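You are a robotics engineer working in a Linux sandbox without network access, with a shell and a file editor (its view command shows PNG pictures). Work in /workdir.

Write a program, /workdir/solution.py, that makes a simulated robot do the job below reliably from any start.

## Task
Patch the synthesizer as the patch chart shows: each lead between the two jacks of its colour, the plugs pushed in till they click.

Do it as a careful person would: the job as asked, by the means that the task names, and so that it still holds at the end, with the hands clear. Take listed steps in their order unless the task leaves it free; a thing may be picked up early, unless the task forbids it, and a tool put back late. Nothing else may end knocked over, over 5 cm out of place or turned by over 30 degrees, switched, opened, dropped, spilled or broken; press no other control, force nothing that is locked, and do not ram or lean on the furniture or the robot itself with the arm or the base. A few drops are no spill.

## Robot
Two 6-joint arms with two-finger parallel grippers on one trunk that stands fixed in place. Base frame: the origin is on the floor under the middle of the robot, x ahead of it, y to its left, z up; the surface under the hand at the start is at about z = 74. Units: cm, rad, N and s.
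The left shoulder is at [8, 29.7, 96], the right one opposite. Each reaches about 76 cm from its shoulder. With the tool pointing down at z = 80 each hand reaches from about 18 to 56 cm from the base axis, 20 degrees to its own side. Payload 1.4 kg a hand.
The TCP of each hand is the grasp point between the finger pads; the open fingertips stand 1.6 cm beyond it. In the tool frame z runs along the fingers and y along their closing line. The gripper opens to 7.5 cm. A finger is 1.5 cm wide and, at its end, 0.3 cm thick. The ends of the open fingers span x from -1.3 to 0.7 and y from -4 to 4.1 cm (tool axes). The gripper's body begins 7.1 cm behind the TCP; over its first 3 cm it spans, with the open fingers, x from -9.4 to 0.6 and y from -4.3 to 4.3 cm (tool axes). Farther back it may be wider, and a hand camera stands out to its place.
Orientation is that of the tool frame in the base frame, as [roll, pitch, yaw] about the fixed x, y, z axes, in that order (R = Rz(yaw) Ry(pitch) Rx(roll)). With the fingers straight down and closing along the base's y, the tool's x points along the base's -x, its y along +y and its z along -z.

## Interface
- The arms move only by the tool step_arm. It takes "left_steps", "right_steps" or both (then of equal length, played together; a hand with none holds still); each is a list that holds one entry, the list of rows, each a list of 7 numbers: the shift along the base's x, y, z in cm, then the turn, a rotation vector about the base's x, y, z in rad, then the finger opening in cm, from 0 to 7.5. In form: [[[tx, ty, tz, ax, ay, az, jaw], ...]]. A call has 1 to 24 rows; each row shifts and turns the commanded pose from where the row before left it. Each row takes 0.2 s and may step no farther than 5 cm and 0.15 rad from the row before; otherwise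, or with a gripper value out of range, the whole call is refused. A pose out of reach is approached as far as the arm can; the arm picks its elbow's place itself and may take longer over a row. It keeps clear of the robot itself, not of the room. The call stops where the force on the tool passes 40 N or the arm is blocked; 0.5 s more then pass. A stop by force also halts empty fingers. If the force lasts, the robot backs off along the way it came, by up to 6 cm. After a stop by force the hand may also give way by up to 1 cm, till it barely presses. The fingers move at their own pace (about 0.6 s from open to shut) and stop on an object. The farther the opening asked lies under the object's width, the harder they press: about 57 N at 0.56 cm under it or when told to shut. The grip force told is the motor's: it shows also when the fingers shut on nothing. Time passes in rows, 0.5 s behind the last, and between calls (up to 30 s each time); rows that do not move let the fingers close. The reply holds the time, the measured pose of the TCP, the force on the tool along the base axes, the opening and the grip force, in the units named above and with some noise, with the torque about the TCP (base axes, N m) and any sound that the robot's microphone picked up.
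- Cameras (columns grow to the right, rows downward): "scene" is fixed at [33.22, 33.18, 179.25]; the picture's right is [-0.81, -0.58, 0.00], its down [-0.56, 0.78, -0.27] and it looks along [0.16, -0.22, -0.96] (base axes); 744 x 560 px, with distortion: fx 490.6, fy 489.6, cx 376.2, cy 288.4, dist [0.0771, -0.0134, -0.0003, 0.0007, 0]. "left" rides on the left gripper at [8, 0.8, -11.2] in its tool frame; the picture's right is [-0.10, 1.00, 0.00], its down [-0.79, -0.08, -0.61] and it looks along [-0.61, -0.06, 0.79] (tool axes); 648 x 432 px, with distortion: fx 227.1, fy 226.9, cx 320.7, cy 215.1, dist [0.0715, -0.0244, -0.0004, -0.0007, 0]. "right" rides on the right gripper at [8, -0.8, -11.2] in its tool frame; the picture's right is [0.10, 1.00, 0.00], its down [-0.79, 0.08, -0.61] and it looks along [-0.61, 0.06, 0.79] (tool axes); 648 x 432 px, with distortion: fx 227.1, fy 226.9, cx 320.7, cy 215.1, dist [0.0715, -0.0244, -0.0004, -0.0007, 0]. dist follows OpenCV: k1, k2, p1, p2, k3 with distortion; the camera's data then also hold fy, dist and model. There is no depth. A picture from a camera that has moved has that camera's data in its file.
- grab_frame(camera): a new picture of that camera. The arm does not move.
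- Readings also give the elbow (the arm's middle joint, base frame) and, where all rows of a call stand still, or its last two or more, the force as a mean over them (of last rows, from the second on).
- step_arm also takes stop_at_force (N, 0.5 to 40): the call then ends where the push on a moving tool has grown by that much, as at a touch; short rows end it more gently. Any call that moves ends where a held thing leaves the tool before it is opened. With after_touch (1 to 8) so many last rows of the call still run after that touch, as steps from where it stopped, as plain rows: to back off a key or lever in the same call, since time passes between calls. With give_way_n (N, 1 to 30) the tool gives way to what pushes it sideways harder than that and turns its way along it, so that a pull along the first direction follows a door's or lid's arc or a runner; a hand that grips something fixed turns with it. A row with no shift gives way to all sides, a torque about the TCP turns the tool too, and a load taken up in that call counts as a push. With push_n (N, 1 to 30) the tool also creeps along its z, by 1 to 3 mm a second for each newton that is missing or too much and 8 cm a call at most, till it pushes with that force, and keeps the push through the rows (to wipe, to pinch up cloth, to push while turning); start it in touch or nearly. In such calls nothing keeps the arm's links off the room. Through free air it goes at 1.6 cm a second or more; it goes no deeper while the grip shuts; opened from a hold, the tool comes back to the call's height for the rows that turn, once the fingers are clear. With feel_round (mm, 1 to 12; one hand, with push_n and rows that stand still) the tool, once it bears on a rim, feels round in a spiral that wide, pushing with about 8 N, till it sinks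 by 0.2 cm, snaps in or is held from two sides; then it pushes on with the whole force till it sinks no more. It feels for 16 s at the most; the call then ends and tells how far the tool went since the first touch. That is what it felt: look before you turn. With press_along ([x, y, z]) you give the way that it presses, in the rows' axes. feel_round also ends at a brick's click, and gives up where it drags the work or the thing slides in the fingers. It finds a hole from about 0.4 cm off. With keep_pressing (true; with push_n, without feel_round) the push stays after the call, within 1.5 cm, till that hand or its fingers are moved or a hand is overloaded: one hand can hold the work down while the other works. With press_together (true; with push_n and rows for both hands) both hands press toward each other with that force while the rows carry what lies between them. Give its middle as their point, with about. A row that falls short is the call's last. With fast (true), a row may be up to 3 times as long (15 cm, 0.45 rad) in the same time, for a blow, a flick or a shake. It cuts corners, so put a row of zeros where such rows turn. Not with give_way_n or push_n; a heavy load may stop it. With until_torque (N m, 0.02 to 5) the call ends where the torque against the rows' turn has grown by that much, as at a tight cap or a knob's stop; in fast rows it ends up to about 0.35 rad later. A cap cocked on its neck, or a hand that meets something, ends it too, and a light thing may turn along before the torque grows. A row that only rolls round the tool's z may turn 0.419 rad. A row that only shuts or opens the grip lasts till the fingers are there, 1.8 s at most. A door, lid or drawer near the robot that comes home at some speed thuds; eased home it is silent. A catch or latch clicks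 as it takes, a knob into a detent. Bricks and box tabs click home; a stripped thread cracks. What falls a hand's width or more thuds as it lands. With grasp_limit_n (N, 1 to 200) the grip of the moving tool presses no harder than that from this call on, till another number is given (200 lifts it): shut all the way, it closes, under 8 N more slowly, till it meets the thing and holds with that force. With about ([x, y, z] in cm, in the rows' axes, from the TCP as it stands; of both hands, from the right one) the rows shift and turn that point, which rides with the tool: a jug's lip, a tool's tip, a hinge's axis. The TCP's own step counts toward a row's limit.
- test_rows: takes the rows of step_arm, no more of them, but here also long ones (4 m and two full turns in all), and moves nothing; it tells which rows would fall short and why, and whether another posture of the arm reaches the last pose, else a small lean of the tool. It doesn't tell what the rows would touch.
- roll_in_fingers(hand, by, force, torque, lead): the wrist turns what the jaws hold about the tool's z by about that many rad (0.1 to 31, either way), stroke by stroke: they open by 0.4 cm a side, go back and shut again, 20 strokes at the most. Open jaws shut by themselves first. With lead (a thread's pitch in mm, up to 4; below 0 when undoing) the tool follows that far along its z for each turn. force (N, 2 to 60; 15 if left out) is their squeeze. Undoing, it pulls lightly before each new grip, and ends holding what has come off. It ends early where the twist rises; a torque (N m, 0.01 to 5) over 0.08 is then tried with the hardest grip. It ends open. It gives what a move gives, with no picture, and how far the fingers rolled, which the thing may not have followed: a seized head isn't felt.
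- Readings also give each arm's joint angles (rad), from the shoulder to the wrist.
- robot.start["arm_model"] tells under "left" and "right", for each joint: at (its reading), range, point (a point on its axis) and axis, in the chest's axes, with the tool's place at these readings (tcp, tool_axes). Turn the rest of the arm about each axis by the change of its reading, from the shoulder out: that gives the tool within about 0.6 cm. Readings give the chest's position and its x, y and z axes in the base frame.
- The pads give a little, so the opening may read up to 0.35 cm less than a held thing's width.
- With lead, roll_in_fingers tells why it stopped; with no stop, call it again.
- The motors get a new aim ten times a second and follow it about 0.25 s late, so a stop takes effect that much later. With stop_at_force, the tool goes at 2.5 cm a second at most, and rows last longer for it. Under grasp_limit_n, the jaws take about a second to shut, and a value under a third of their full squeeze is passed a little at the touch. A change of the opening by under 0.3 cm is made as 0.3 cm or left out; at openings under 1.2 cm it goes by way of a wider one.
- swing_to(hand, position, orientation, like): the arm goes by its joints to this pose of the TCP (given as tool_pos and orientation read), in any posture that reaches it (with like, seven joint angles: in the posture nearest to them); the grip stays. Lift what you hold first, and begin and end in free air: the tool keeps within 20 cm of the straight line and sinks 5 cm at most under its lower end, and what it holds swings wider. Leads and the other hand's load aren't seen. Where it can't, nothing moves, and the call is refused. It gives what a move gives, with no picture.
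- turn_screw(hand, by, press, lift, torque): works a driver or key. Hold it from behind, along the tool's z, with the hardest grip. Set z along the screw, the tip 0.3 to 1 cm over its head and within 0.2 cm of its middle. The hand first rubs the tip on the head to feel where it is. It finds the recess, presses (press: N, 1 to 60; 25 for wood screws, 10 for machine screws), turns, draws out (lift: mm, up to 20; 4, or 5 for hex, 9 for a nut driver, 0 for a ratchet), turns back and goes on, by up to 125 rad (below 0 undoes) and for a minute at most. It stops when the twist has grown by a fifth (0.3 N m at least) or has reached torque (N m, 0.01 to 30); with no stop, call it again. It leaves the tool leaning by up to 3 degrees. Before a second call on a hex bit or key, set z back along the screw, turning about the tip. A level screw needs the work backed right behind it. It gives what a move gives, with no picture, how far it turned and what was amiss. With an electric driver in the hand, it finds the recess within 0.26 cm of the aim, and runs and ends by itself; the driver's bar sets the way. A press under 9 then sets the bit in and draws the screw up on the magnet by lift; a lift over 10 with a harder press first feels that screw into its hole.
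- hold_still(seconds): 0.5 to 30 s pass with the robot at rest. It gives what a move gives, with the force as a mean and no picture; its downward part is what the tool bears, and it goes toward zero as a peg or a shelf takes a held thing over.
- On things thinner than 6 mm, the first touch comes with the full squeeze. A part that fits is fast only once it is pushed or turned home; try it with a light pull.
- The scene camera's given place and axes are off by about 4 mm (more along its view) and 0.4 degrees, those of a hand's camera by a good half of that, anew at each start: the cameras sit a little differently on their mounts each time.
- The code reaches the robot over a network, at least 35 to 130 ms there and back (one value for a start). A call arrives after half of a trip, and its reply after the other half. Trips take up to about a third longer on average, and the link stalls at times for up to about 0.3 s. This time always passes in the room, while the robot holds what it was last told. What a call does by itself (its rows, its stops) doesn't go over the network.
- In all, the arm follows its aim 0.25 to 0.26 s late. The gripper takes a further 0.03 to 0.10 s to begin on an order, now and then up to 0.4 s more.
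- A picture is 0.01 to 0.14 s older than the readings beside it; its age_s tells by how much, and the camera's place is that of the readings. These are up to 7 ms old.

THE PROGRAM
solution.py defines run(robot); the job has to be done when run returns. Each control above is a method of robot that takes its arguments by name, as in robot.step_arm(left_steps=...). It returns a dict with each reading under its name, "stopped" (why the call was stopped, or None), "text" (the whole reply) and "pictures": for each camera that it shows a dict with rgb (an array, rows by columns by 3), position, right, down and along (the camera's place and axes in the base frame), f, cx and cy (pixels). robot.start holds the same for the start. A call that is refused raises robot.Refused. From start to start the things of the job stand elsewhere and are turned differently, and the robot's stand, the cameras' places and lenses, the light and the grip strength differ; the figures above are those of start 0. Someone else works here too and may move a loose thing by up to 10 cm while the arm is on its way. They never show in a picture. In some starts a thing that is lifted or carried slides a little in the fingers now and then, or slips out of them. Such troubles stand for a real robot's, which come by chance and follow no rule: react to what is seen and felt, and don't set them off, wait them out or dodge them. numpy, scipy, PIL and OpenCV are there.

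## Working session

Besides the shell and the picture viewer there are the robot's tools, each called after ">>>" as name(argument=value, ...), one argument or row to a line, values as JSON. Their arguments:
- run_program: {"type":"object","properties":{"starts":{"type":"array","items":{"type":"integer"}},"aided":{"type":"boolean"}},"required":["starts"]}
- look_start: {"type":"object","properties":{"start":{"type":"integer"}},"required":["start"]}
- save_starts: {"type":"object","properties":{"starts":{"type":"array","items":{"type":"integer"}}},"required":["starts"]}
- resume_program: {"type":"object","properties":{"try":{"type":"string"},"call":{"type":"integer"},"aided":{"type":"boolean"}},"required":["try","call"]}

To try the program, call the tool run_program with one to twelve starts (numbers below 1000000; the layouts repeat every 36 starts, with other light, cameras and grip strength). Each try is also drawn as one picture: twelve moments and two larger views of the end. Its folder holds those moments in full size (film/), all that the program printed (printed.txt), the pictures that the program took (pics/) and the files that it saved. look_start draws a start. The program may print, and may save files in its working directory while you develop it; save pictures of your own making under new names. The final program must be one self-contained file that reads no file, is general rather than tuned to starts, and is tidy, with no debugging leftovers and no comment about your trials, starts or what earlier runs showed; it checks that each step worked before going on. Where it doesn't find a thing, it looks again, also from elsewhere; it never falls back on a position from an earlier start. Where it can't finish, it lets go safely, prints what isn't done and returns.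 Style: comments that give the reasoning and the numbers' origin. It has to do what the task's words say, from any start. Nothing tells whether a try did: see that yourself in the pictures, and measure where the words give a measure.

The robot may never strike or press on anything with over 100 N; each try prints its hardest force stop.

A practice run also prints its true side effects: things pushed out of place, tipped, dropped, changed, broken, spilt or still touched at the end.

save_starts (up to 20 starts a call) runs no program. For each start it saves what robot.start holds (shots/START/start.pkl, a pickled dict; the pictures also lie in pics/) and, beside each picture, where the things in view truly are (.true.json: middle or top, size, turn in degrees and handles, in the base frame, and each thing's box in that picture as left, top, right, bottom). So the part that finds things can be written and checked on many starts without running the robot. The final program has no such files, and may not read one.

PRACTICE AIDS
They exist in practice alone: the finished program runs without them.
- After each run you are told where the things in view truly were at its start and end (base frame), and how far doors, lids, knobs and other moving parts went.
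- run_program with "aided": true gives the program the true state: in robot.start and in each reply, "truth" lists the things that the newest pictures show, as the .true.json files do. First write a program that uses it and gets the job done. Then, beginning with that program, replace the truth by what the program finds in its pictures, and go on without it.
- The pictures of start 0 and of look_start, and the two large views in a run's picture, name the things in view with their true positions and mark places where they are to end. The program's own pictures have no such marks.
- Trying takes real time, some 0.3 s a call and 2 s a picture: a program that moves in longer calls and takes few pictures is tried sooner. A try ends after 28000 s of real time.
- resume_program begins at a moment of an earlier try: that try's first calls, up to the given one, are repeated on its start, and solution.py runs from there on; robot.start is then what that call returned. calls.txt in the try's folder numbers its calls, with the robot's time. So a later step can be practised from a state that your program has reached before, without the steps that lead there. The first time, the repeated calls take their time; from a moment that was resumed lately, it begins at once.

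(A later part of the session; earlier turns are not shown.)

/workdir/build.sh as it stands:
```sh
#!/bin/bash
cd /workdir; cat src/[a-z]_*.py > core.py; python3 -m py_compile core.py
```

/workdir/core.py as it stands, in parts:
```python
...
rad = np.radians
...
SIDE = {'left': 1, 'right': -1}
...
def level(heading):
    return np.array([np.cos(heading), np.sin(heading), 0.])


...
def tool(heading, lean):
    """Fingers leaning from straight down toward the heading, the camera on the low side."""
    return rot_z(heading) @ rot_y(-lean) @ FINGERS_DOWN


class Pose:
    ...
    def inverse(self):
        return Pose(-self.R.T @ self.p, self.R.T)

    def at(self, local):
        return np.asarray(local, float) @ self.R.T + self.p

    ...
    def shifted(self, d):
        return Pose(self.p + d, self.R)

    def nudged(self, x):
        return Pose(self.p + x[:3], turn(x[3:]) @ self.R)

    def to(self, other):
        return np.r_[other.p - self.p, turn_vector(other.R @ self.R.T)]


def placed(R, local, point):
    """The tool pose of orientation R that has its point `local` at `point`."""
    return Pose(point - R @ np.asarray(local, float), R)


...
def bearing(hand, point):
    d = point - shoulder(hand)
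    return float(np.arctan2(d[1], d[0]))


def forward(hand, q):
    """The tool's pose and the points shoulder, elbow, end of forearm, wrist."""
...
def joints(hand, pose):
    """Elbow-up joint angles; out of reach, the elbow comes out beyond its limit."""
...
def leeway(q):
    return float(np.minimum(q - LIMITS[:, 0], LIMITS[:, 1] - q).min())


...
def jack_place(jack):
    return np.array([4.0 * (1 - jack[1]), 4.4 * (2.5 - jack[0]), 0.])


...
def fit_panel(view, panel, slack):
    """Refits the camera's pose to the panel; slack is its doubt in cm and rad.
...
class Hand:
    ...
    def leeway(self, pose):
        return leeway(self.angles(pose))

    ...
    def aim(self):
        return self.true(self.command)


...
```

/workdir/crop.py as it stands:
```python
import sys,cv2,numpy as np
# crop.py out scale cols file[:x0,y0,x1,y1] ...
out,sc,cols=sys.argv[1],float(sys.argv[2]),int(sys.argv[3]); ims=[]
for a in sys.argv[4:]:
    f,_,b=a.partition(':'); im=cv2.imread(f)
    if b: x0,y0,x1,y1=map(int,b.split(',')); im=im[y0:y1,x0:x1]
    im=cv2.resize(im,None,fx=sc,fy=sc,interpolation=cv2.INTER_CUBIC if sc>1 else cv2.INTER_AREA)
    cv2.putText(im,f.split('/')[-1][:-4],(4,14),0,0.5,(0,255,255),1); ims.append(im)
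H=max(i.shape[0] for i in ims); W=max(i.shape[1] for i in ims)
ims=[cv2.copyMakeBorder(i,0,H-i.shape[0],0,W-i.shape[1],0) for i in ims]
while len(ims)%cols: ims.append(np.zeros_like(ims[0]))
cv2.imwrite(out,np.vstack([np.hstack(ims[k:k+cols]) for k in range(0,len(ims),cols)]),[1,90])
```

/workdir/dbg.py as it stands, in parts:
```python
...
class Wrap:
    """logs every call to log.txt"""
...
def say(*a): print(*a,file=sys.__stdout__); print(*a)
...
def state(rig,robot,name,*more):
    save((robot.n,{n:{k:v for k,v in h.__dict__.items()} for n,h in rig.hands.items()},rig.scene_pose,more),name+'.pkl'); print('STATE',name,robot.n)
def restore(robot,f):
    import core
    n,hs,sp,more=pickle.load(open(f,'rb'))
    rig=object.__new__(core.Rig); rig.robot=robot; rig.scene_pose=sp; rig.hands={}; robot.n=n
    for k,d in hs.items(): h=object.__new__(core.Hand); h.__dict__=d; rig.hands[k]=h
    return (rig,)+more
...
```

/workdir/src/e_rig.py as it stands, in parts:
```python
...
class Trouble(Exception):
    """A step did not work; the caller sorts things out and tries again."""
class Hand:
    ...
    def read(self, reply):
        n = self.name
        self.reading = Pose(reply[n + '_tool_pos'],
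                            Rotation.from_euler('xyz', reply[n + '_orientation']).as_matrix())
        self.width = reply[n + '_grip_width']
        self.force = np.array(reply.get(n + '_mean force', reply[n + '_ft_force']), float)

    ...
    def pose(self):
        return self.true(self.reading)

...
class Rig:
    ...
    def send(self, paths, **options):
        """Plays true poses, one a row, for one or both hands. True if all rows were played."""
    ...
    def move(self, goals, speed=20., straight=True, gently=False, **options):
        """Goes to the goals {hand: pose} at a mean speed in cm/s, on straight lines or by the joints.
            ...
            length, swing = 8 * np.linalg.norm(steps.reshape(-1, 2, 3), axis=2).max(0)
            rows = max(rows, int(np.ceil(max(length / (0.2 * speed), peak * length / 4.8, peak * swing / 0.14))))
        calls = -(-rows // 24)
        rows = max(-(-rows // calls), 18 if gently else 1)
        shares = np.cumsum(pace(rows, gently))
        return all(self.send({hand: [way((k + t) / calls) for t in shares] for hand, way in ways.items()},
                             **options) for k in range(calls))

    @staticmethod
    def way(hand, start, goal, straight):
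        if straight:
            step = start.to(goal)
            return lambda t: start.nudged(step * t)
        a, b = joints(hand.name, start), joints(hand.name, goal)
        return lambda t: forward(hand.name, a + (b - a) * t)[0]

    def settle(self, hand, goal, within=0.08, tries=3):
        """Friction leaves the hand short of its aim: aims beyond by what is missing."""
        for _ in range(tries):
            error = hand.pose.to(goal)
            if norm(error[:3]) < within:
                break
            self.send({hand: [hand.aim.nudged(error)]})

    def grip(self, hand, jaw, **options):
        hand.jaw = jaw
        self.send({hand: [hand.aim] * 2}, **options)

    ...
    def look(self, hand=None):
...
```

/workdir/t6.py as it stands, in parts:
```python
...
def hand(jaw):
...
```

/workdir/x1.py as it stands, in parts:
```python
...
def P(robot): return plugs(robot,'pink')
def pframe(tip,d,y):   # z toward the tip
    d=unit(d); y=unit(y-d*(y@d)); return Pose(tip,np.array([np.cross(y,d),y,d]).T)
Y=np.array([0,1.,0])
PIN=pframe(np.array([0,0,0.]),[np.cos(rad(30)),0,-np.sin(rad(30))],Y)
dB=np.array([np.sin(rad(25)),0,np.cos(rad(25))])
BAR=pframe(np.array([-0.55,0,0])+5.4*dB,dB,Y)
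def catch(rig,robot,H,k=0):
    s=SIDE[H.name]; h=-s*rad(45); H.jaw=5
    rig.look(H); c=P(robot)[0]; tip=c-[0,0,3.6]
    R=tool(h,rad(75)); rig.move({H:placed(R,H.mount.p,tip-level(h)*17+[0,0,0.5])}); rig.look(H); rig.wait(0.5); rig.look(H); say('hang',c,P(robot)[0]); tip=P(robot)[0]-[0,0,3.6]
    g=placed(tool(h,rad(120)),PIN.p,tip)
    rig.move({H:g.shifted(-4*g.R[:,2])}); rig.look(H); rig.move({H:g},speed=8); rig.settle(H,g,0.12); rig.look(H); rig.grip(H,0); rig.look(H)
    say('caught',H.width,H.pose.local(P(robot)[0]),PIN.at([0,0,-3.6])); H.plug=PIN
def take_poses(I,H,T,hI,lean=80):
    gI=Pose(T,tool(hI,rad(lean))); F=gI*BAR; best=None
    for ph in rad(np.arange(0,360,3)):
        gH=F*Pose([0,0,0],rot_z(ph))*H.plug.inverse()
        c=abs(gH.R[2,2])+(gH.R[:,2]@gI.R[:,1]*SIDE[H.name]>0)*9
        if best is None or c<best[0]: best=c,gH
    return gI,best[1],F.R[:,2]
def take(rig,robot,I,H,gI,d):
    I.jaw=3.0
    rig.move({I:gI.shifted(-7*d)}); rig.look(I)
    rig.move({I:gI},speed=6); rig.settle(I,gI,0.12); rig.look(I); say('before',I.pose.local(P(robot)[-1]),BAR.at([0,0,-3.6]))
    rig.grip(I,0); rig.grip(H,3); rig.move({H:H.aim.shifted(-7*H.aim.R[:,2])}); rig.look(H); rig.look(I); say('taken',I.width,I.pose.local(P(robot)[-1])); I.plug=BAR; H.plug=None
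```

View /workdir/v/a.jpg

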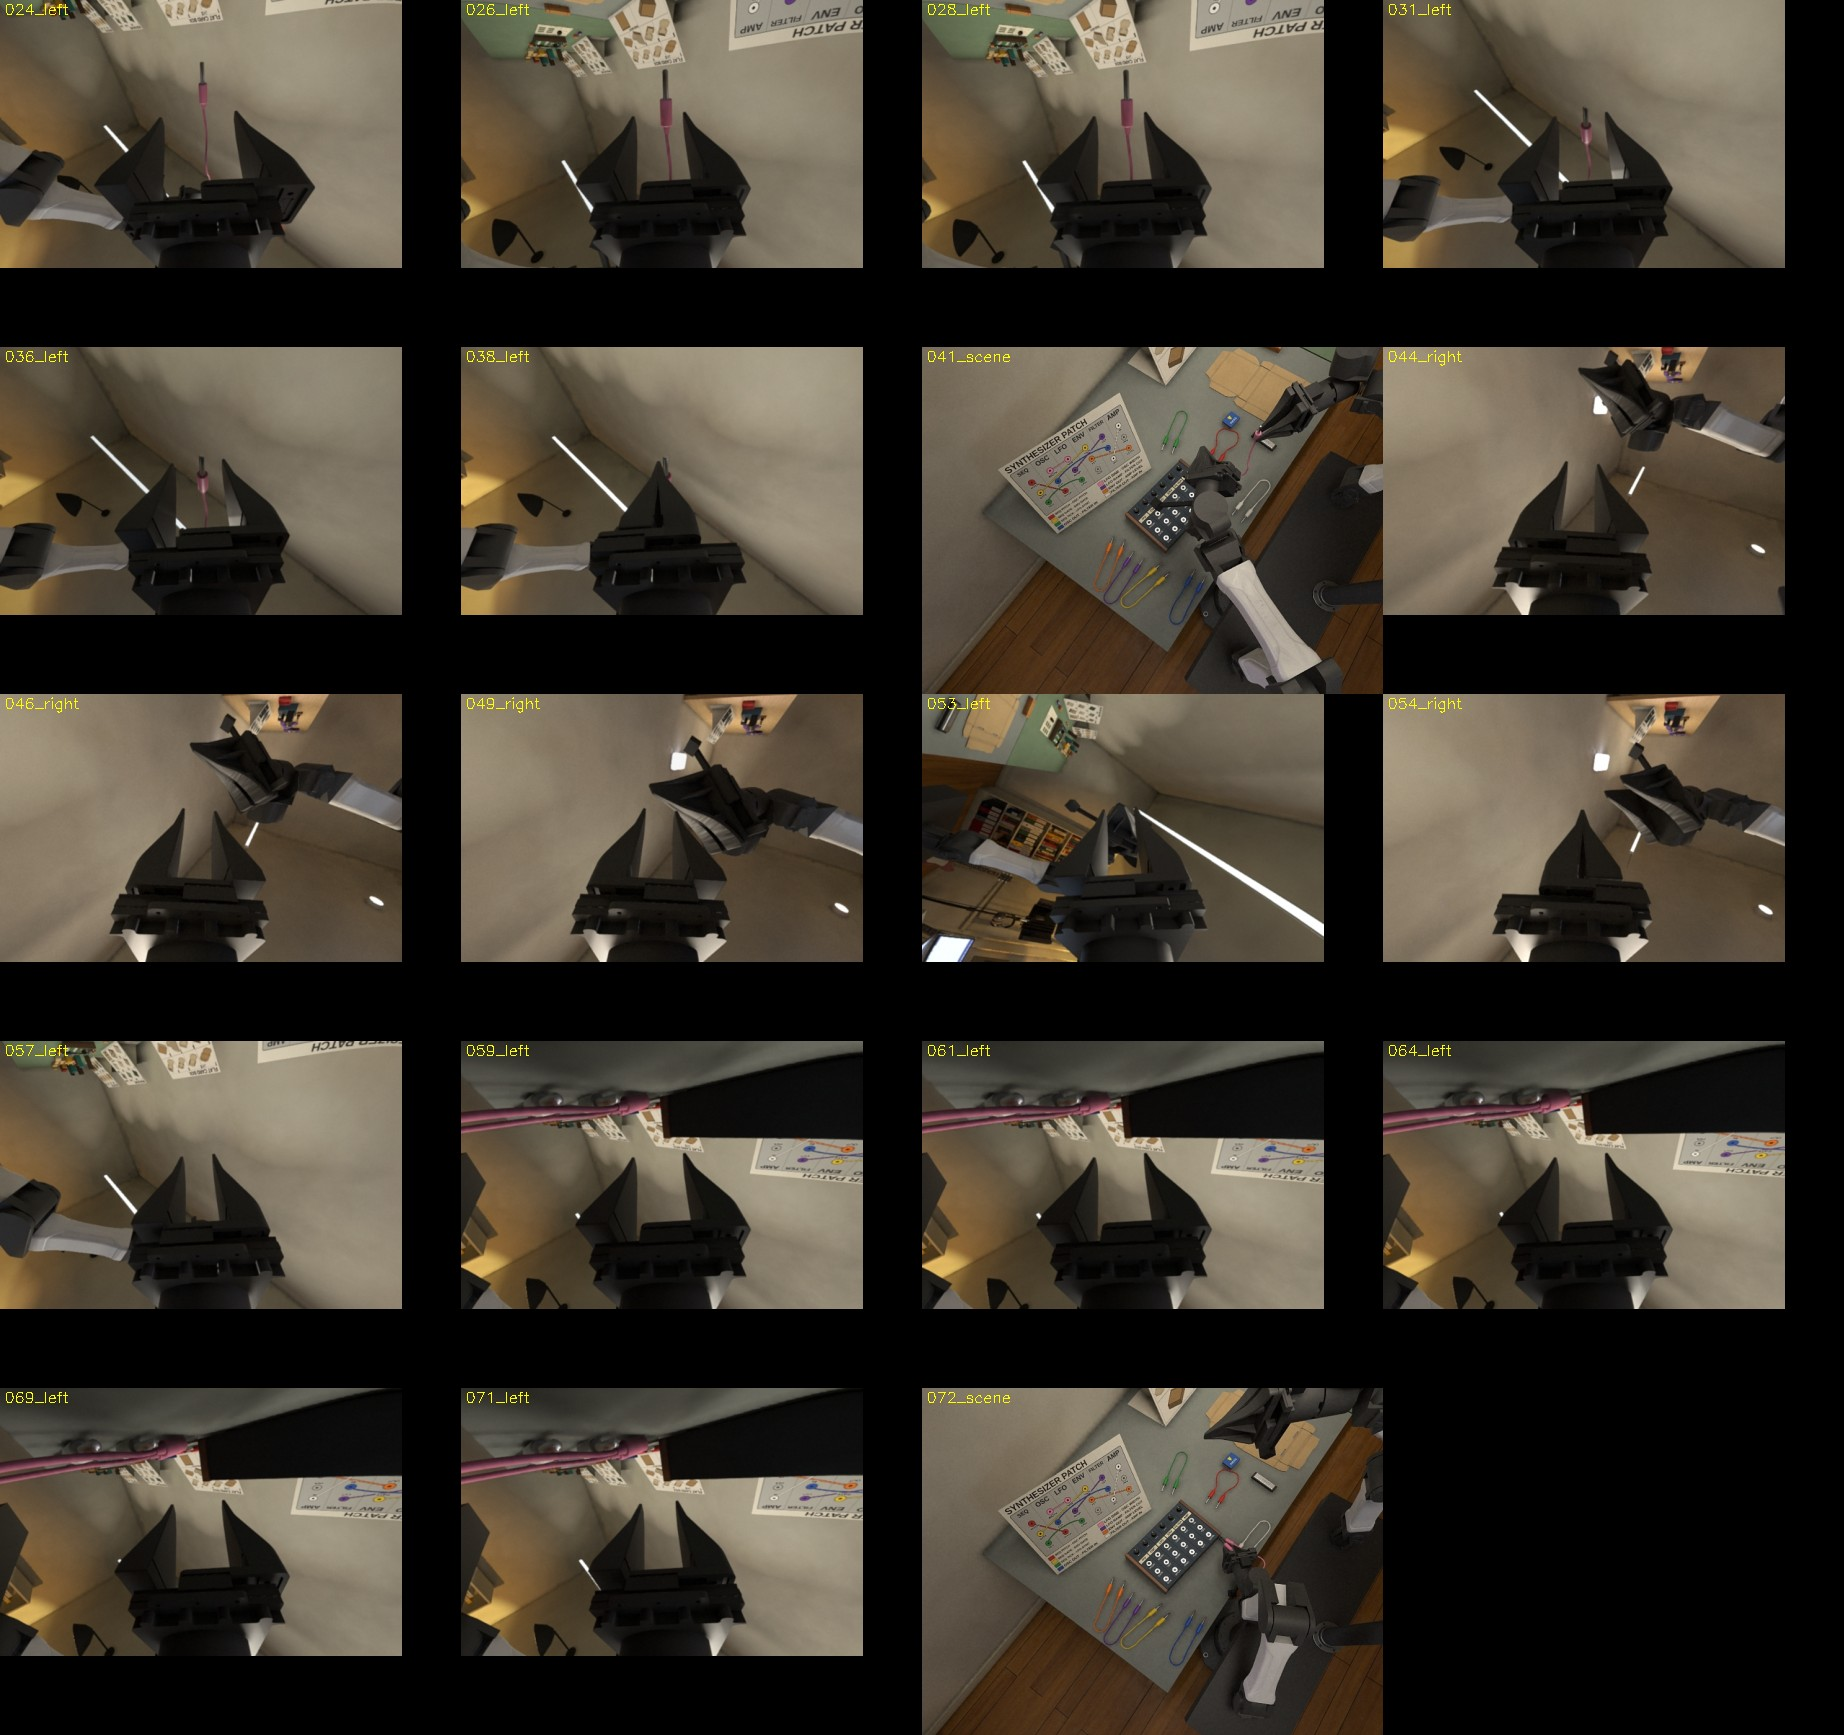

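```bash
cd /workdir; cat > t4.py <<'E'
from core import *
np.set_printoptions(precision=2,suppress=True,linewidth=170)
def lw(h,p,R): return leeway(joints(h,Pose(p,R)))
for z in (104,108,112,116):
  for x in (42,46):
    for y in (-6,0,6):
      R=tool(rad(-45),rad(120))
      a=[lw('left',np.array([x,y,z])-k*R[:,2],R) for k in (0,4)]
      c=[lw('right',[x,y,z+38],tool(rad(45),rad(l))) for l in (90,105,120)]
      print(z,x,y,np.array(a),np.array(c))
E
python3 t4.py
```

```text
104 42 -6 [-0.32 -0.49] [-0.21  0.62  1.02]
104 42 0 [-0.42 -0.61] [-0.21  0.48  0.91]
104 42 6 [-0.53 -0.74] [-0.21  0.22  0.75]
104 46 -6 [-0.25 -0.41] [-0.21  0.46  0.9 ]
104 46 0 [-0.35 -0.52] [-0.21  0.28  0.78]
104 46 6 [-0.45 -0.64] [-0.21 -0.21  0.59]
108 42 -6 [-0.16 -0.32] [-0.21  0.1   0.76]
108 42 0 [-0.24 -0.4 ] [-0.21 -0.21  0.62]
108 42 6 [-0.31 -0.49] [-0.21 -0.21  0.41]
108 46 -6 [-0.11 -0.26] [-0.21 -0.21  0.62]
108 46 0 [-0.19 -0.34] [-0.21 -0.21  0.46]
108 46 6 [-0.26 -0.43] [-0.21 -0.21  0.15]
112 42 -6 [ 0.01 -0.13] [-0.21 -0.21  0.38]
112 42 0 [-0.04 -0.17] [-0.21 -0.21  0.15]
112 42 6 [-0.09 -0.23] [-0.21 -0.21 -0.21]
112 46 -6 [ 0.05 -0.09] [-0.21 -0.21  0.14]
112 46 0 [-0.01 -0.15] [-0.21 -0.21 -0.21]
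112 46 6 [-0.07 -0.22] [-0.21 -0.21 -0.21]
116 42 -6 [0.18 0.06] [-0.21 -0.21 -0.21]
116 42 0 [0.15 0.05] [-0.21 -0.21 -0.21]
116 42 6 [0.13 0.02] [-0.21 -0.21 -0.21]
116 46 -6 [0.2  0.08] [-0.21 -0.21 -0.21]
116 46 0 [0.16 0.04] [-0.21 -0.21 -0.21]
116 46 6 [ 0.12 -0.  ] [-0.21 -0.21 -0.21]
```

```bash
cd /workdir; python3 - <<'E'
s=open('/workdir/src/e_rig.py').read()
old=s[s.index("    @staticmethod\n    def way"):s.index("    def settle")]
new='''    @staticmethod
    def way(hand, start, goal, straight):
        """The pose at each share of the way: on a line where the arm can follow it, else by the joints."""
        if hand.leeway(goal) < 0.01:
            raise Trouble(f'the {hand.name} hand cannot reach {np.round(goal.p)}')
        step = start.to(goal)
        if straight and all(hand.leeway(start.nudged(step * t)) > 0.01 for t in np.linspace(0.1, 0.9, 9)):
            return lambda t: start.nudged(step * t)
        a, b = joints(hand.name, start), joints(hand.name, goal)
        return lambda t: forward(hand.name, a + (b - a) * t)[0]

'''
s=s.replace(old,new)
open('/workdir/src/e_rig.py','w').write(s)
s=open('x1.py').read()
s=s.replace("PIN=pframe(np.array([0,0,0.]),[np.cos(rad(30)),0,-np.sin(rad(30))],Y)","PIN=pframe(np.array([0,0,0.1]),[np.cos(rad(25)),0,-np.sin(rad(25))],Y)")
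s=s.replace("s=SIDE[H.name]; h=-s*rad(45); H.jaw=5","s=SIDE[H.name]; h=-s*rad(49); H.jaw=5")
s=s.replace("g=placed(tool(h,rad(120)),PIN.p,tip)","g=placed(tool(h,rad(115)),PIN.p,tip)")
s=s.replace("g.shifted(-4*g.R[:,2])","g.shifted(-4*level(h))")
s=s.replace("H.plug=PIN","H.plug=PIN; assert 0.2<H.width<0.7")
s=s.replace("I.plug=BAR; H.plug=None","I.plug=BAR; H.plug=None; assert I.width>1")
open('x1.py','w').write(s)
E
./build.sh
cat > solution.py <<'E'
import sys; sys.path.insert(0,'/workdir')
from x1 import *
def run(robot):
    robot=Wrap(robot); rig,panel=restore(robot,'/workdir/runs/010_start0/hang.pkl'); L,R=rig.hands['left'],rig.hands['right']
    rig.move({R:Pose([42,-12,149],tool(rad(27),rad(120))),L:Pose([34,-3,117],tool(rad(-49),rad(80)))},gently=True)
    catch(rig,robot,L)
    gI,gH,d=take_poses(R,L,np.array([42,-3,122.]),rad(60)); say(R.leeway(gI),L.leeway(gH),gH.R[:,2],gH.R[:,0])
    rig.move({L:gH,R:gI.shifted(-12*level(rad(60))+[0,0,-6])},gently=True); rig.look()
    rig.grip(R,3)
    rig.move({R:gI.shifted(-14*d)}); rig.look(R)
    take(rig,robot,R,L,gI,d)
    state(rig,robot,'taken',panel)
    rig.move({R:Pose([48,-9,140],tool(rad(27),rad(105))),L:Pose([34,-3,117],tool(rad(-49),rad(80)))},gently=True)
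    catch(rig,robot,L); rig.look()
    state(rig,robot,'both',panel)
E
```

```text
(no output)
```

>>> resume_program(
  try="010_start0",
  call=17,
  aided=true,
)

```text
start 0: the program ran to its end; ended at 69 s after 45 calls; force stops 0; side effects: patch pink plug b is still touched; patch pink plug a is still touched; patch pink lead is still touched; picture: runs/014_start0/film.png
truly, at the start (base frame, cm): red patch lead middle [48.6, -35.2, 74.3]; red plug middle [45.8, -26.0, 74.7], turned -27.0 degrees; red plug middle [49.9, -25.7, 74.7], turned -56.0 degrees; yellow patch lead middle [42.4, 32.2, 74.3]; yellow plug middle [38.0, 23.0, 74.7], turned -39.0 degrees; yellow plug middle [42.0, 22.0, 74.7], turned -95.0 degrees; green patch lead middle [67.8, -30.3, 74.3]; green plug middle [63.2, -21.3, 74.7], turned -14.0 degrees; green plug middle [67.3, -20.2, 74.7], turned -57.0 degrees; blue patch lead middle [27.7, 27.2, 74.3]; blue plug middle [26.3, 17.2, 74.7], turned -74.0 degrees; blue plug middle [30.5, 17.5, 74.7], turned -17.0 degrees; pink patch lead middle [39.9, -32.1, 74.3]; pink plug middle [37.7, -22.1, 74.7], turned -26.0 degrees; pink plug middle [41.9, -22.1, 74.7], turned -30.0 degrees; purple patch lead middle [48.9, 34.4, 74.3]
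truly, at the end (base frame, cm): red patch lead middle [48.6, -35.2, 74.3]; red plug middle [45.8, -26.0, 74.7], turned -27.0 degrees; yellow patch lead middle [42.4, 32.2, 74.3]; yellow plug middle [38.0, 23.0, 74.7], turned -39.0 degrees; yellow plug middle [42.0, 22.0, 74.7], turned -95.0 degrees; green patch lead middle [67.8, -30.3, 74.3]; green plug middle [63.2, -21.3, 74.7], turned -14.0 degrees; green plug middle [67.3, -20.2, 74.7], turned -57.0 degrees; blue patch lead middle [27.7, 27.2, 74.3]; blue plug middle [26.3, 17.2, 74.7], turned -74.0 degrees; blue plug middle [30.5, 17.5, 74.7], turned -17.0 degrees; pink patch lead middle [51.0, -10.4, 129.5]; pink plug middle [50.3, -10.2, 113.4], turned -91.0 degrees; pink plug middle [50.8, -8.5, 139.7], turned 148.0 degrees; purple patch lead middle [48.9, 34.4, 74.3]; purple plug middle [47.3, 24.3, 74.7], turned -22.0 degrees
hang [ 46.5 -10.5 117.5] [ 46.8 -11.1 117.5]
caught 0.42 [-3.39 -0.14  1.59] [-3.26  0.    1.62]
0.9854218208629351 0.9633565926464067 [ 0.49 -0.87  0.01] [ 0.68  0.38 -0.63]
before [ 0.54 -0.24  2.24] [0.21 0.   1.63]
taken 1.25 [ 0.49 -0.76  2.3 ]
hang [ 49.1 -13.3 113.2] [ 50.3 -10.1 113. ]
caught 0.42 [-3.59  0.04  1.85] [-3.26  0.    1.62]
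```

```bash
cd /workdir; d=runs/014_start0; cat $d/log.txt | cut -c1-120 | grep '#'|grep -v grab; python3 crop.py v/a.jpg 0.9 5 $(ls $d/pics/*.png | grep -v scene | head -20 | sed 's/$/:160,0,500,320/'); ls $d/pics/*.png | wc -l
```

```text
  #18 31.0 l:[33.52, -3.86, 118.83] F[-1.3, 1.5, -1.8] w7.49 r:[41.97, -12.5, 149.54] F[0.8, 1.7, 1.2] w1.25  
  #20 32.3 l:[42.76, -8.55, 121.1] F[-4.6, 2.8, -4.4] w5.02  
  #22 33.5 l:[42.76, -8.55, 121.12] F[-2.2, 2.3, -2.8] w5.02 r:[41.97, -12.52, 149.53] F[1.6, 0.9, 2.1] w1.25 {'seconds'
  #24 35.6 l:[43.2, -8.21, 115.62] F[1.7, -1.0, 1.1] w5.02  
  #26 36.9 l:[45.6, -11.36, 115.76] F[-3.4, 3.6, -0.5] w5.02  
  #27 37.7 l:[45.96, -11.19, 115.52] F[-2.2, 1.9, 0.1] w5.02  
  #28 38.5 l:[45.85, -11.33, 115.58] F[-2.4, 2.3, -0.1] w5.02  
  #30 40.0 l:[45.9, -11.32, 115.48] F[1.3, -1.5, -0.3] w0.42  
  #32 44.3 l:[43.63, 0.53, 120.81] F[0.8, -2.0, -1.3] w0.42 r:[36.67, -13.61, 116.54] F[-1.5, -0.2, -1.5] w1.25  
  #34 45.6 r:[36.67, -13.6, 116.53] F[-0.3, 1.1, 0.5] w2.96  
  #35 47.0 r:[36.75, -13.11, 130.59] F[-1.7, -0.2, -4.0] w2.96  
  #37 48.1 r:[39.59, -8.15, 126.82] F[1.8, -0.1, 3.4] w2.96  
  #39 50.0 r:[42.25, -2.86, 122.93] F[-1.7, -1.0, 2.0] w2.96  
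  #40 50.8 r:[42.49, -3.06, 122.67] F[0.0, 0.8, 2.3] w2.96  
  #42 52.1 r:[42.29, -3.0, 122.62] F[-1.6, -0.7, 2.6] w1.29  
  #43 53.3 l:[43.66, 0.61, 120.5] F[0.5, 0.5, -0.5] w3.04  
  #44 54.3 l:[40.14, 6.69, 120.72] F[3.6, -2.2, 1.5] w3.04  
  #47 58.9 l:[33.49, -3.8, 118.77] F[0.5, -0.5, 1.3] w3.04 r:[48.02, -9.55, 140.8] F[3.4, 1.5, 4.4] w1.25  
  #49 60.4 l:[45.26, -11.55, 116.82] F[-5.8, 4.8, -4.0] w5.02  
  #51 61.6 l:[45.27, -11.56, 116.81] F[-2.3, 1.7, -1.6] w5.02 r:[48.08, -9.52, 140.64] F[1.3, 1.1, 2.3] w1.25 {'seconds'
  #53 63.7 l:[46.7, -7.32, 111.03] F[-2.2, 1.9, 2.1] w5.02  
  #55 65.0 l:[49.15, -10.17, 111.22] F[-3.5, 3.0, 0.4] w5.02  
  #56 65.8 l:[49.51, -10.36, 110.96] F[-4.6, 3.7, 0.9] w5.02  
  #57 66.6 l:[49.42, -10.35, 110.85] F[1.2, -1.7, -0.5] w5.02  
  #58 67.4 l:[49.28, -10.38, 110.98] F[0.6, -0.4, -3.4] w5.02  
  #60 68.9 l:[49.28, -10.36, 111.04] F[0.0, -0.4, 0.2] w0.42  
19
```

View /workdir/v/a.jpg

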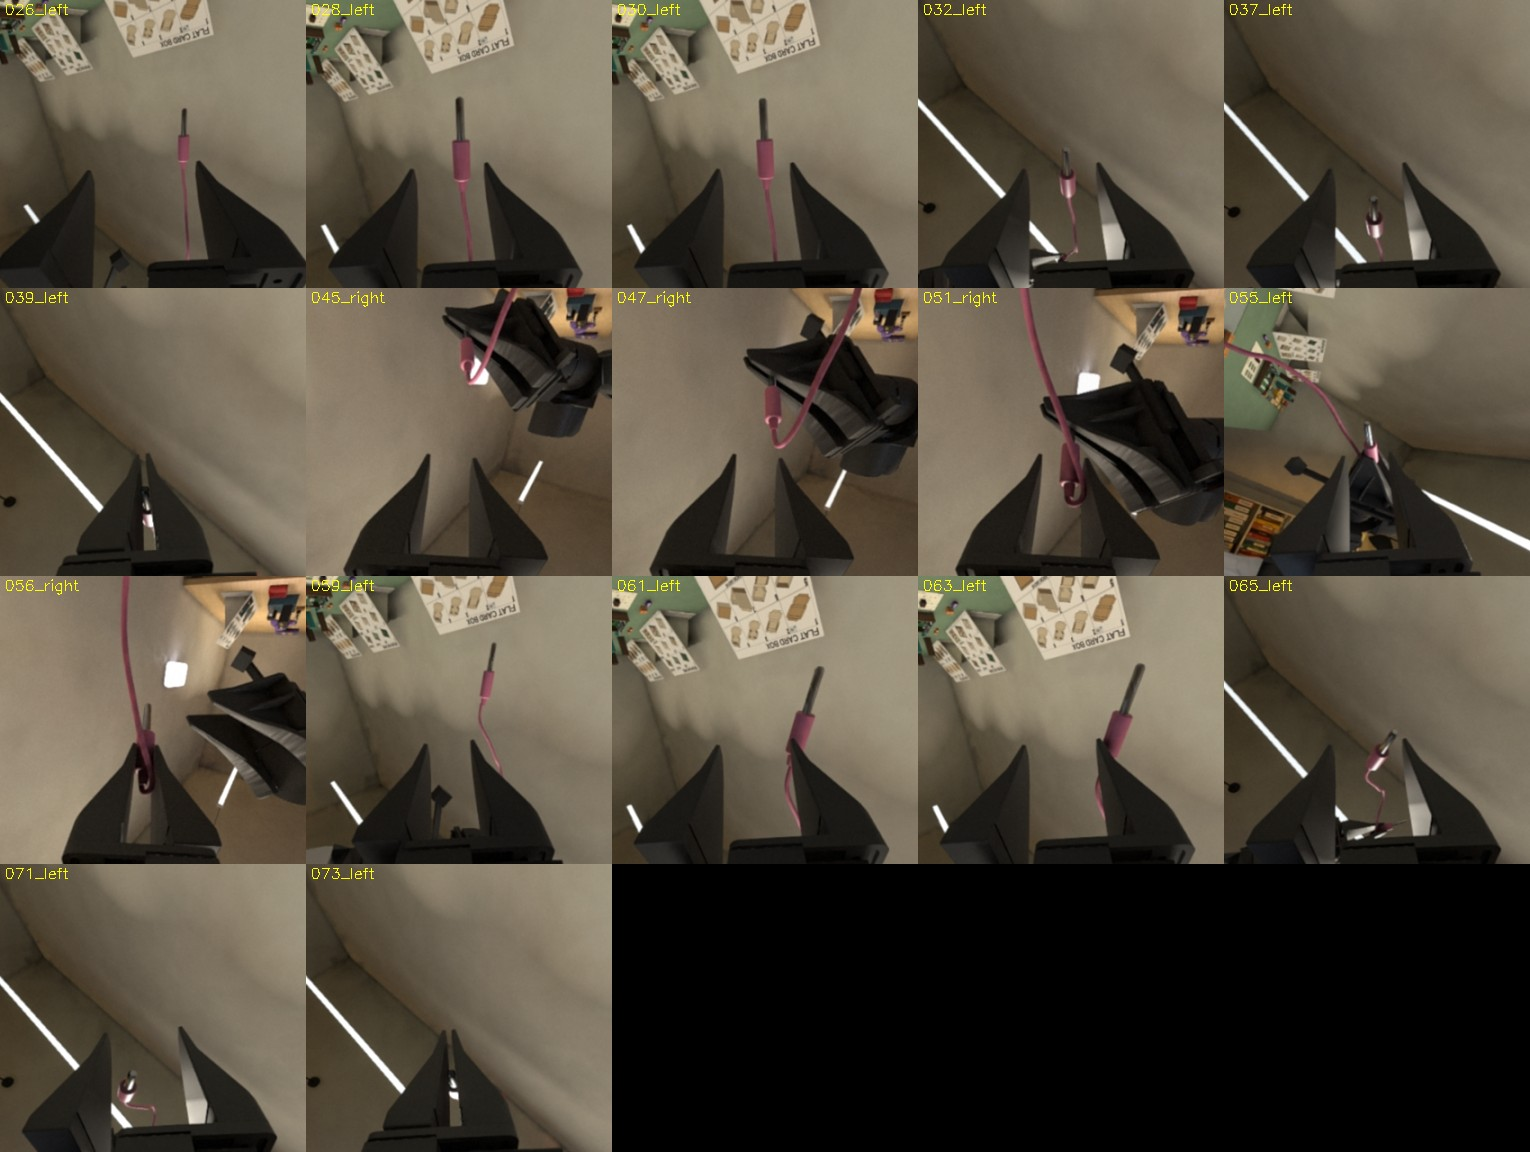

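```bash
cd /workdir; cat >> x1.py <<'E'
def over(I,J,hI,h):
    return placed(tool(hI,rad(25)),I.plug.p,J+[0,0,h])
def beside(H,J,hH,z): return Pose(np.r_[(J-15*level(hH))[:2],z],tool(hH,rad(55)))
def servo(rig,I,panel):
    v=rig.look(I); s=fit_panel(v,panel,(0.5,0.02))
    if s is None: say('no panel'); return np.zeros(3)
    true=s[0].pose*I.mount.inverse(); e=true.at(I.plug.p)-I.pose.at(I.plug.p)
    say('servo',len(s[1]),v.pose.to(s[0].pose)*[1,1,1,57,57,57],e); return e
E
cat > solution.py <<'E'
import sys; sys.path.insert(0,'/workdir')
from x1 import *
def run(robot):
    robot=Wrap(robot); rig,panel=restore(robot,'/workdir/runs/014_start0/both.pkl'); L,R=rig.hands['left'],rig.hands['right']
    R.plug=Pose(BAR.p+0.4*dB,BAR.R)
    J=panel.at(jack_place((2,0))); hI=bearing('right',J); hH=bearing('left',J)
    say(J,R.leeway(over(R,J,hI,3)),R.leeway(over(R,J,hI,8)))
    C=np.array([46,-4,0])
    rig.move({L:beside(L,C,hH,112),R:Pose([46,-4,124],tool(hI,rad(80)))}); rig.look()
    rig.move({L:beside(L,J,hH,101),R:placed(tool(hI,rad(50)),R.plug.p,J+[0,0,17])}); rig.look()
    rig.move({L:beside(L,J,hH,96),R:over(R,J,hI,3)}); rig.look(); rig.look(L)
    e=servo(rig,R,panel)
    g=over(R,J-e,hI,0.8); rig.move({R:g},speed=5); rig.settle(R,g); e=servo(rig,R,panel); rig.look(L); say(P(robot),R.pose.at(R.plug.at([0,0,-3.6])))
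    state(rig,robot,'over',panel,J,e)
    g=over(R,J-e,hI,0.8); rig.settle(R,g)
    for k in range(5):
        rig.send({R:[R.aim.shifted([0,0,-0.25*j]) for j in (1,2,3,4)]},stop_at_force=12); say(R.pose.at(R.plug.p)-(J-e),R.force,rig.stopped,rig.heard)
        if rig.stopped: break
    rig.look(R); rig.look(L); say(P(robot))
E
```

```text
(no output)
```

>>> resume_program(
  try="014_start0",
  call=45,
  aided=true,
)

```text
start 0: the program ran to its end; ended at 70 s after 20 calls; force stops 0; side effects: patch pink plug b is still touched; patch pink lead is still touched; picture: runs/015_start0/film.png
truly, at the start (base frame, cm): red patch lead middle [48.6, -35.2, 74.3]; red plug middle [45.8, -26.0, 74.7], turned -27.0 degrees; red plug middle [49.9, -25.7, 74.7], turned -56.0 degrees; yellow patch lead middle [42.4, 32.2, 74.3]; yellow plug middle [38.0, 23.0, 74.7], turned -39.0 degrees; yellow plug middle [42.0, 22.0, 74.7], turned -95.0 degrees; green patch lead middle [67.8, -30.3, 74.3]; green plug middle [63.2, -21.3, 74.7], turned -14.0 degrees; green plug middle [67.3, -20.2, 74.7], turned -57.0 degrees; blue patch lead middle [27.7, 27.2, 74.3]; blue plug middle [26.3, 17.2, 74.7], turned -74.0 degrees; blue plug middle [30.5, 17.5, 74.7], turned -17.0 degrees; pink patch lead middle [39.9, -32.1, 74.3]; pink plug middle [37.7, -22.1, 74.7], turned -26.0 degrees; pink plug middle [41.9, -22.1, 74.7], turned -30.0 degrees; purple patch lead middle [48.9, 34.4, 74.3]
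truly, at the end (base frame, cm): red patch lead middle [48.6, -35.2, 74.3]; red plug middle [45.8, -26.0, 74.7], turned -27.0 degrees; red plug middle [49.9, -25.7, 74.7], turned -56.0 degrees; yellow patch lead middle [42.4, 32.2, 74.3]; yellow plug middle [38.0, 23.0, 74.7], turned -39.0 degrees; yellow plug middle [42.0, 22.0, 74.7], turned -95.0 degrees; green patch lead middle [67.8, -30.3, 74.3]; green plug middle [63.2, -21.3, 74.7], turned -14.0 degrees; green plug middle [67.3, -20.2, 74.7], turned -57.0 degrees; blue patch lead middle [27.7, 27.2, 74.3]; blue plug middle [26.3, 17.2, 74.7], turned -74.0 degrees; blue plug middle [30.5, 17.5, 74.7], turned -17.0 degrees; pink patch lead middle [50.5, -3.2, 81.6]; pink plug middle [42.9, 1.9, 80.0], turned -165.0 degrees; pink plug middle [51.5, 1.8, 82.5], turned -162.0 degrees; purple patch lead middle [48.9, 34.4, 74.3]
[50.4   2.28 79.08] 0.46567673056591846 0.20948037969054695
servo 10 [ 0.04 -0.17 -0.04  0.03  0.   -0.07] [ 0.   -0.24 -0.04]
servo 10 [ 0.11 -0.21 -0.15  0.21  0.04  0.08] [ 0.02 -0.21 -0.14]
[array([42.9,  1.9, 80. ]), array([51.4,  1.8, 83. ])] [50.31  2.45 83.46]
[ 0.01 -0.1   0.18] [4.6 3.8 7. ] None 
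[-0.03 -0.21  0.21] [-4.2 -3.2  0.8] stopped in row 3 (right hand): the force on the tool changed by as much as was asked; the commanded pose now lies on the row's line, as far along as the tool got 
[array([42.9,  1.9, 80. ]), array([51.5,  1.8, 82.5])]
```

```bash
cd /workdir; d=runs/015_start0; cat $d/log.txt | cut -c1-160 | grep '#'|grep -v grab; tail -22 $d/calls.txt | cut -c1-100; tail -5 runs/014_start0/calls.txt;  python3 crop.py v/a.jpg 0.7 3 $(ls $d/pics/*.png); ls $d/pics/*.png | wc -l
```

```text
  #63 56.8 l:[26.97, 16.81, 122.61] F[-0.7, -0.3, -1.9] w0.0 r:[41.34, 1.33, 108.08] F[-1.0, -0.5, -0.6] w1.25  {'left hand out of reach, approached as far as t
  #65 59.3 l:[38.14, 9.15, 102.47] F[1.0, -0.1, 2.0] w0.0 r:[48.92, 0.87, 101.48] F[-6.0, -4.8, 0.2] w1.25  
  #67 61.0 l:[38.22, 9.08, 97.52] F[-0.5, 0.6, 1.6] w0.0 r:[50.93, 2.45, 87.94] F[-8.4, -6.7, -0.7] w1.25  
  #71 62.6 r:[50.94, 2.61, 85.84] F[-0.7, -1.0, 0.4] w1.25  
  #72 63.4 r:[50.73, 2.42, 85.64] F[6.1, 4.1, 0.4] w1.25  
  #73 64.2 r:[50.95, 2.54, 86.08] F[1.8, 0.9, 0.8] w1.25  
  #74 65.0 r:[50.76, 2.41, 85.81] F[2.6, 1.4, -0.6] w1.25  
  #77 66.1 r:[50.89, 2.48, 86.1] F[-4.2, -2.3, -0.1] w1.25  
  #78 66.9 r:[50.83, 2.47, 85.95] F[5.8, 4.0, 0.1] w1.25  
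  #79 68.3 r:[50.85, 2.37, 85.35] F[4.6, 3.8, 7.0] w1.25 {'stop_at_force': 12} 
  #80 69.4 r:[50.83, 2.26, 85.38] F[-4.2, -3.2, 0.8] w1.25 {'stop_at_force': 12} {'stopped': "stopped in row 3 (right hand): the force on the tool changed by as
44 54.3 s step_arm
45 54.4 s grab_frame
46 56.8 s step_arm
47 56.9 s grab_frame
48 59.3 s step_arm
49 59.4 s grab_frame
50 61.0 s step_arm
51 61.1 s grab_frame
52 61.2 s grab_frame
53 61.3 s grab_frame
54 62.6 s step_arm
55 63.4 s step_arm
56 64.2 s step_arm
57 65.0 s step_arm
58 65.1 s grab_frame
59 65.3 s grab_frame
60 66.1 s step_arm
61 66.9 s step_arm
62 68.3 s step_arm
63 69.4 s step_arm
64 69.5 s grab_frame
65 69.6 s grab_frame
58 67.4 s step_arm
59 67.5 s grab_frame
60 68.9 s step_arm
61 69.0 s grab_frame
62 69.1 s grab_frame
10
```

View /workdir/v/a.jpg

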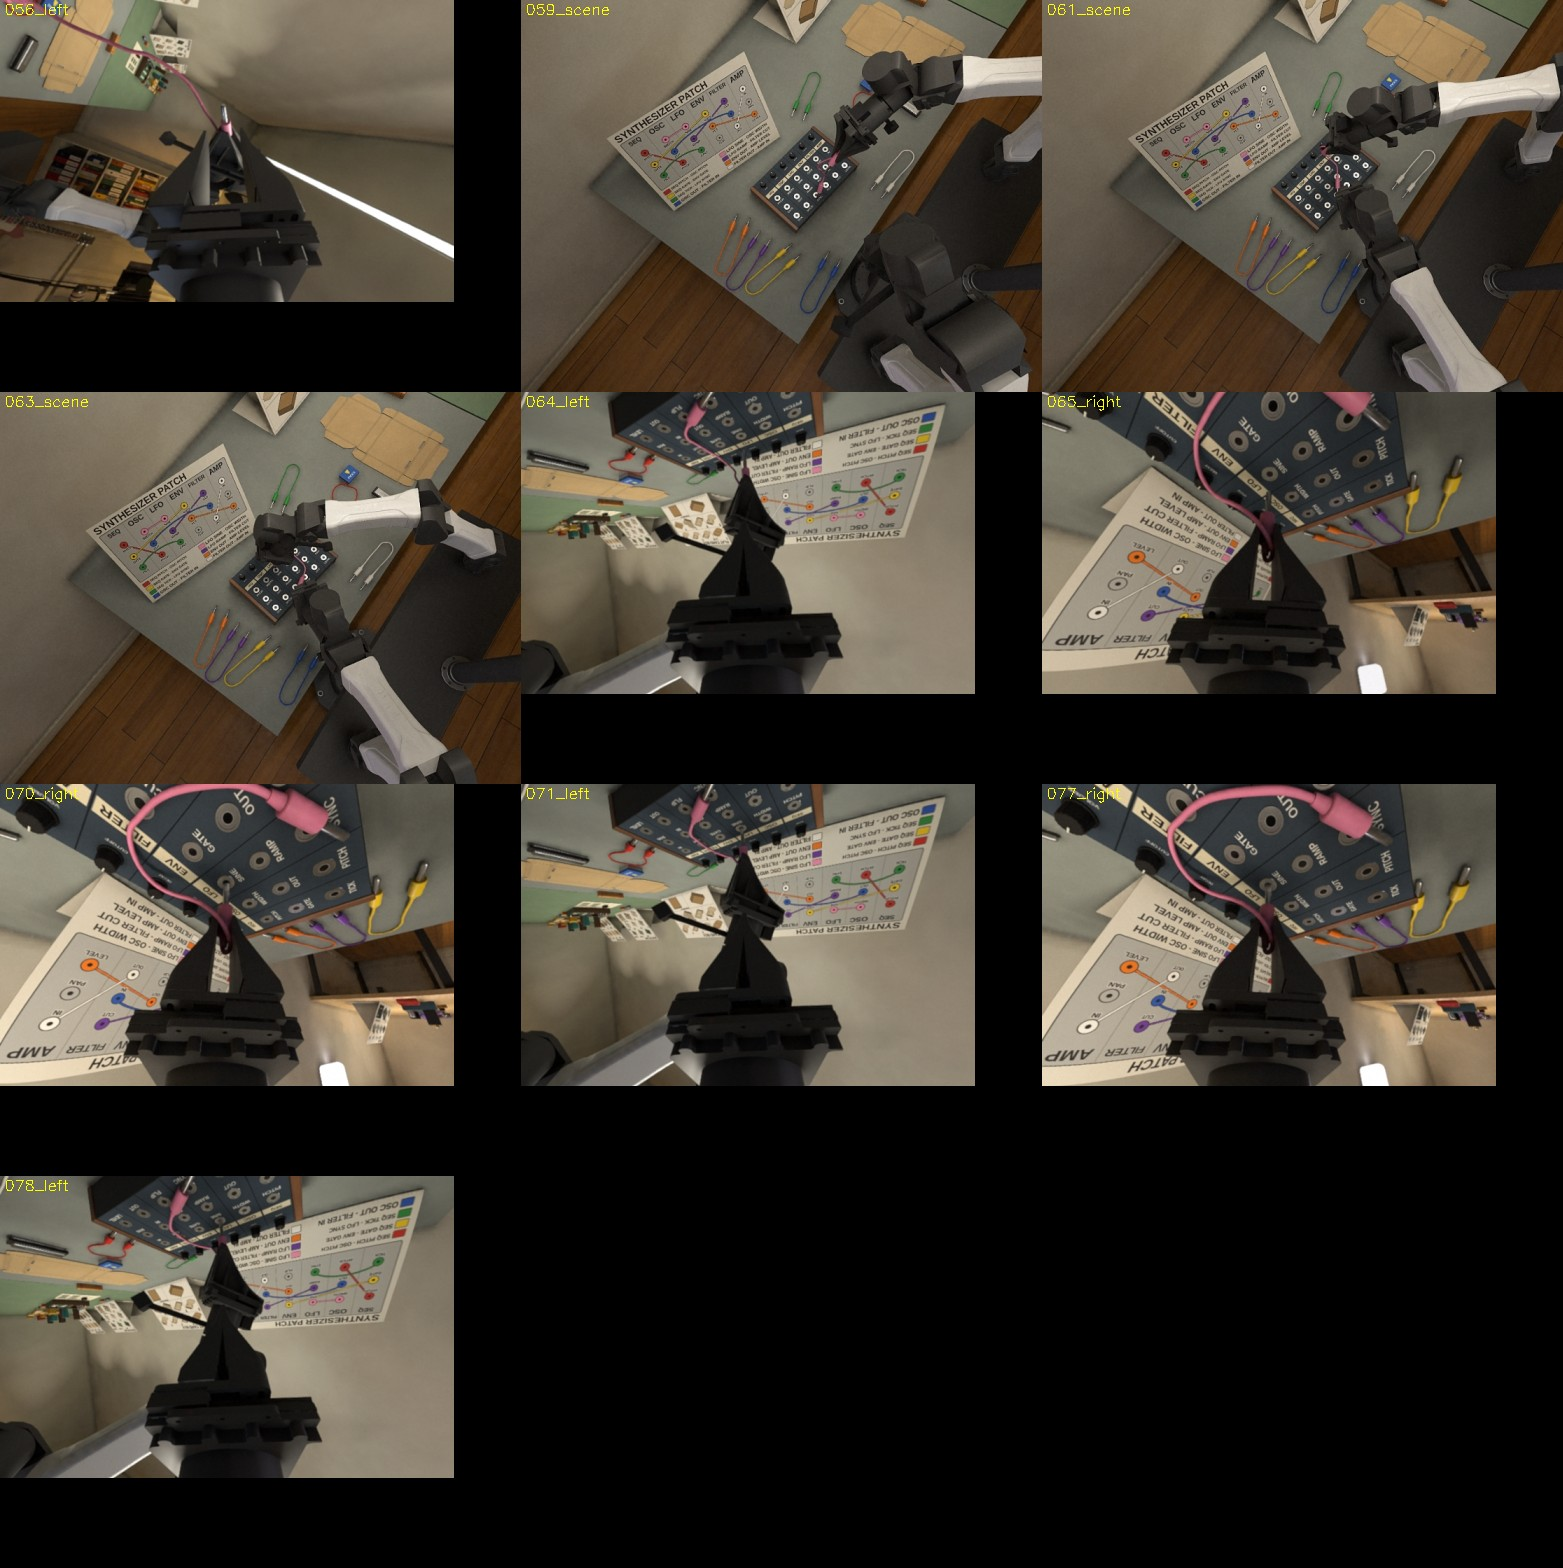

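```bash
cd /workdir; grep -o "approached as far.*" runs/015_start0/log.txt | head -2; cat > solution.py <<'E'
import sys; sys.path.insert(0,'/workdir')
from x1 import *
def run(robot):
    robot=Wrap(robot); rig,panel=restore(robot,'/workdir/runs/014_start0/both.pkl'); L,R=rig.hands['left'],rig.hands['right']
    R.plug=Pose(BAR.p+0.7*dB,BAR.R)
    J=panel.at(jack_place((2,0))); hI=bearing('right',J); hH=bearing('left',J)
    C=np.array([46,-4,0])
    rig.move({L:beside(L,C,hH,112),R:Pose([46,-4,124],tool(hI,rad(80)))}); rig.look()
    rig.move({L:beside(L,J,hH,101),R:placed(tool(hI,rad(50)),R.plug.p,J+[0,0,17])}); rig.look()
    rig.move({L:beside(L,J,hH,96),R:over(R,J,hI,3)}); rig.look(); rig.look(L)
    e=servo(rig,R,panel)
    g=over(R,J-e,hI,0.6); rig.move({R:g},speed=5); e=servo(rig,R,panel); say(P(robot),R.pose.at(R.plug.p)-(J-e))
    state(rig,robot,'over',panel,J,e)
    rig.send({R:[R.aim]*2},push_n=15,feel_round=5,press_along=[0,0,-1]); say(R.pose.at(R.plug.p)-(J-e),R.force,rig.stopped,rig.heard)
    rig.look(R); rig.look(L); say(P(robot))
    state(rig,robot,'felt',panel,J,e)
E
```

```text
approached as far as the arm can': 'row 9 (row 9: joint 4 at its end (1 is at the shoulder); short by 2.0 cm and 0.105 rad)'}
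```

>>> resume_program(
  try="014_start0",
  call=62,
  aided=true,
)

```text
start 0: the program ran to its end; ended at 87 s after 13 calls; force stops 0; side effects: patch pink plug b is still touched; patch pink plug a is still touched; patch pink lead is still touched; picture: runs/016_start0/film.png
truly, at the start (base frame, cm): red patch lead middle [48.6, -35.2, 74.3]; red plug middle [45.8, -26.0, 74.7], turned -27.0 degrees; red plug middle [49.9, -25.7, 74.7], turned -56.0 degrees; yellow patch lead middle [42.4, 32.2, 74.3]; yellow plug middle [38.0, 23.0, 74.7], turned -39.0 degrees; yellow plug middle [42.0, 22.0, 74.7], turned -95.0 degrees; green patch lead middle [67.8, -30.3, 74.3]; green plug middle [63.2, -21.3, 74.7], turned -14.0 degrees; green plug middle [67.3, -20.2, 74.7], turned -57.0 degrees; blue patch lead middle [27.7, 27.2, 74.3]; blue plug middle [26.3, 17.2, 74.7], turned -74.0 degrees; blue plug middle [30.5, 17.5, 74.7], turned -17.0 degrees; pink patch lead middle [39.9, -32.1, 74.3]; pink plug middle [37.7, -22.1, 74.7], turned -26.0 degrees; pink plug middle [41.9, -22.1, 74.7], turned -30.0 degrees; purple patch lead middle [48.9, 34.4, 74.3]
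truly, at the end (base frame, cm): red patch lead middle [48.6, -35.2, 74.3]; red plug middle [45.8, -26.0, 74.7], turned -27.0 degrees; red plug middle [49.9, -25.7, 74.7], turned -56.0 degrees; yellow patch lead middle [42.4, 32.2, 74.3]; yellow plug middle [38.0, 23.0, 74.7], turned -39.0 degrees; yellow plug middle [42.0, 22.0, 74.7], turned -95.0 degrees; green patch lead middle [67.8, -30.3, 74.3]; green plug middle [63.2, -21.3, 74.7], turned -14.0 degrees; green plug middle [67.3, -20.2, 74.7], turned -57.0 degrees; blue patch lead middle [27.7, 27.2, 74.3]; blue plug middle [26.3, 17.2, 74.7], turned -74.0 degrees; blue plug middle [30.5, 17.5, 74.7], turned -17.0 degrees; pink patch lead middle [46.4, 3.1, 91.2]; pink plug middle [40.8, 8.1, 99.2], turned -96.0 degrees; pink plug middle [51.4, 1.7, 79.8], turned -163.0 degrees; purple patch lead middle [48.9, 34.4, 74.3]
servo 9 [ 0.14 -0.16 -0.02  0.09  0.33  0.04] [-0.03 -0.13 -0.08]
servo 11 [ 0.13 -0.16 -0.01 -0.04  0.1  -0.15] [-0.03 -0.3  -0.17]
[array([51.6,  1.8, 83. ]), array([40.8,  8. , 99.3])] [ 0.12 -0.09  0.51]
[-0.1  -0.34 -2.92] [-0.95 -0.81  8.99] stopped in row 2 (right hand): it sank and bears again, or is held from two sides; the commanded pose is now the measured one snap
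[array([51.4,  1.7, 79.8]), array([40.8,  8.1, 99.2])]
```

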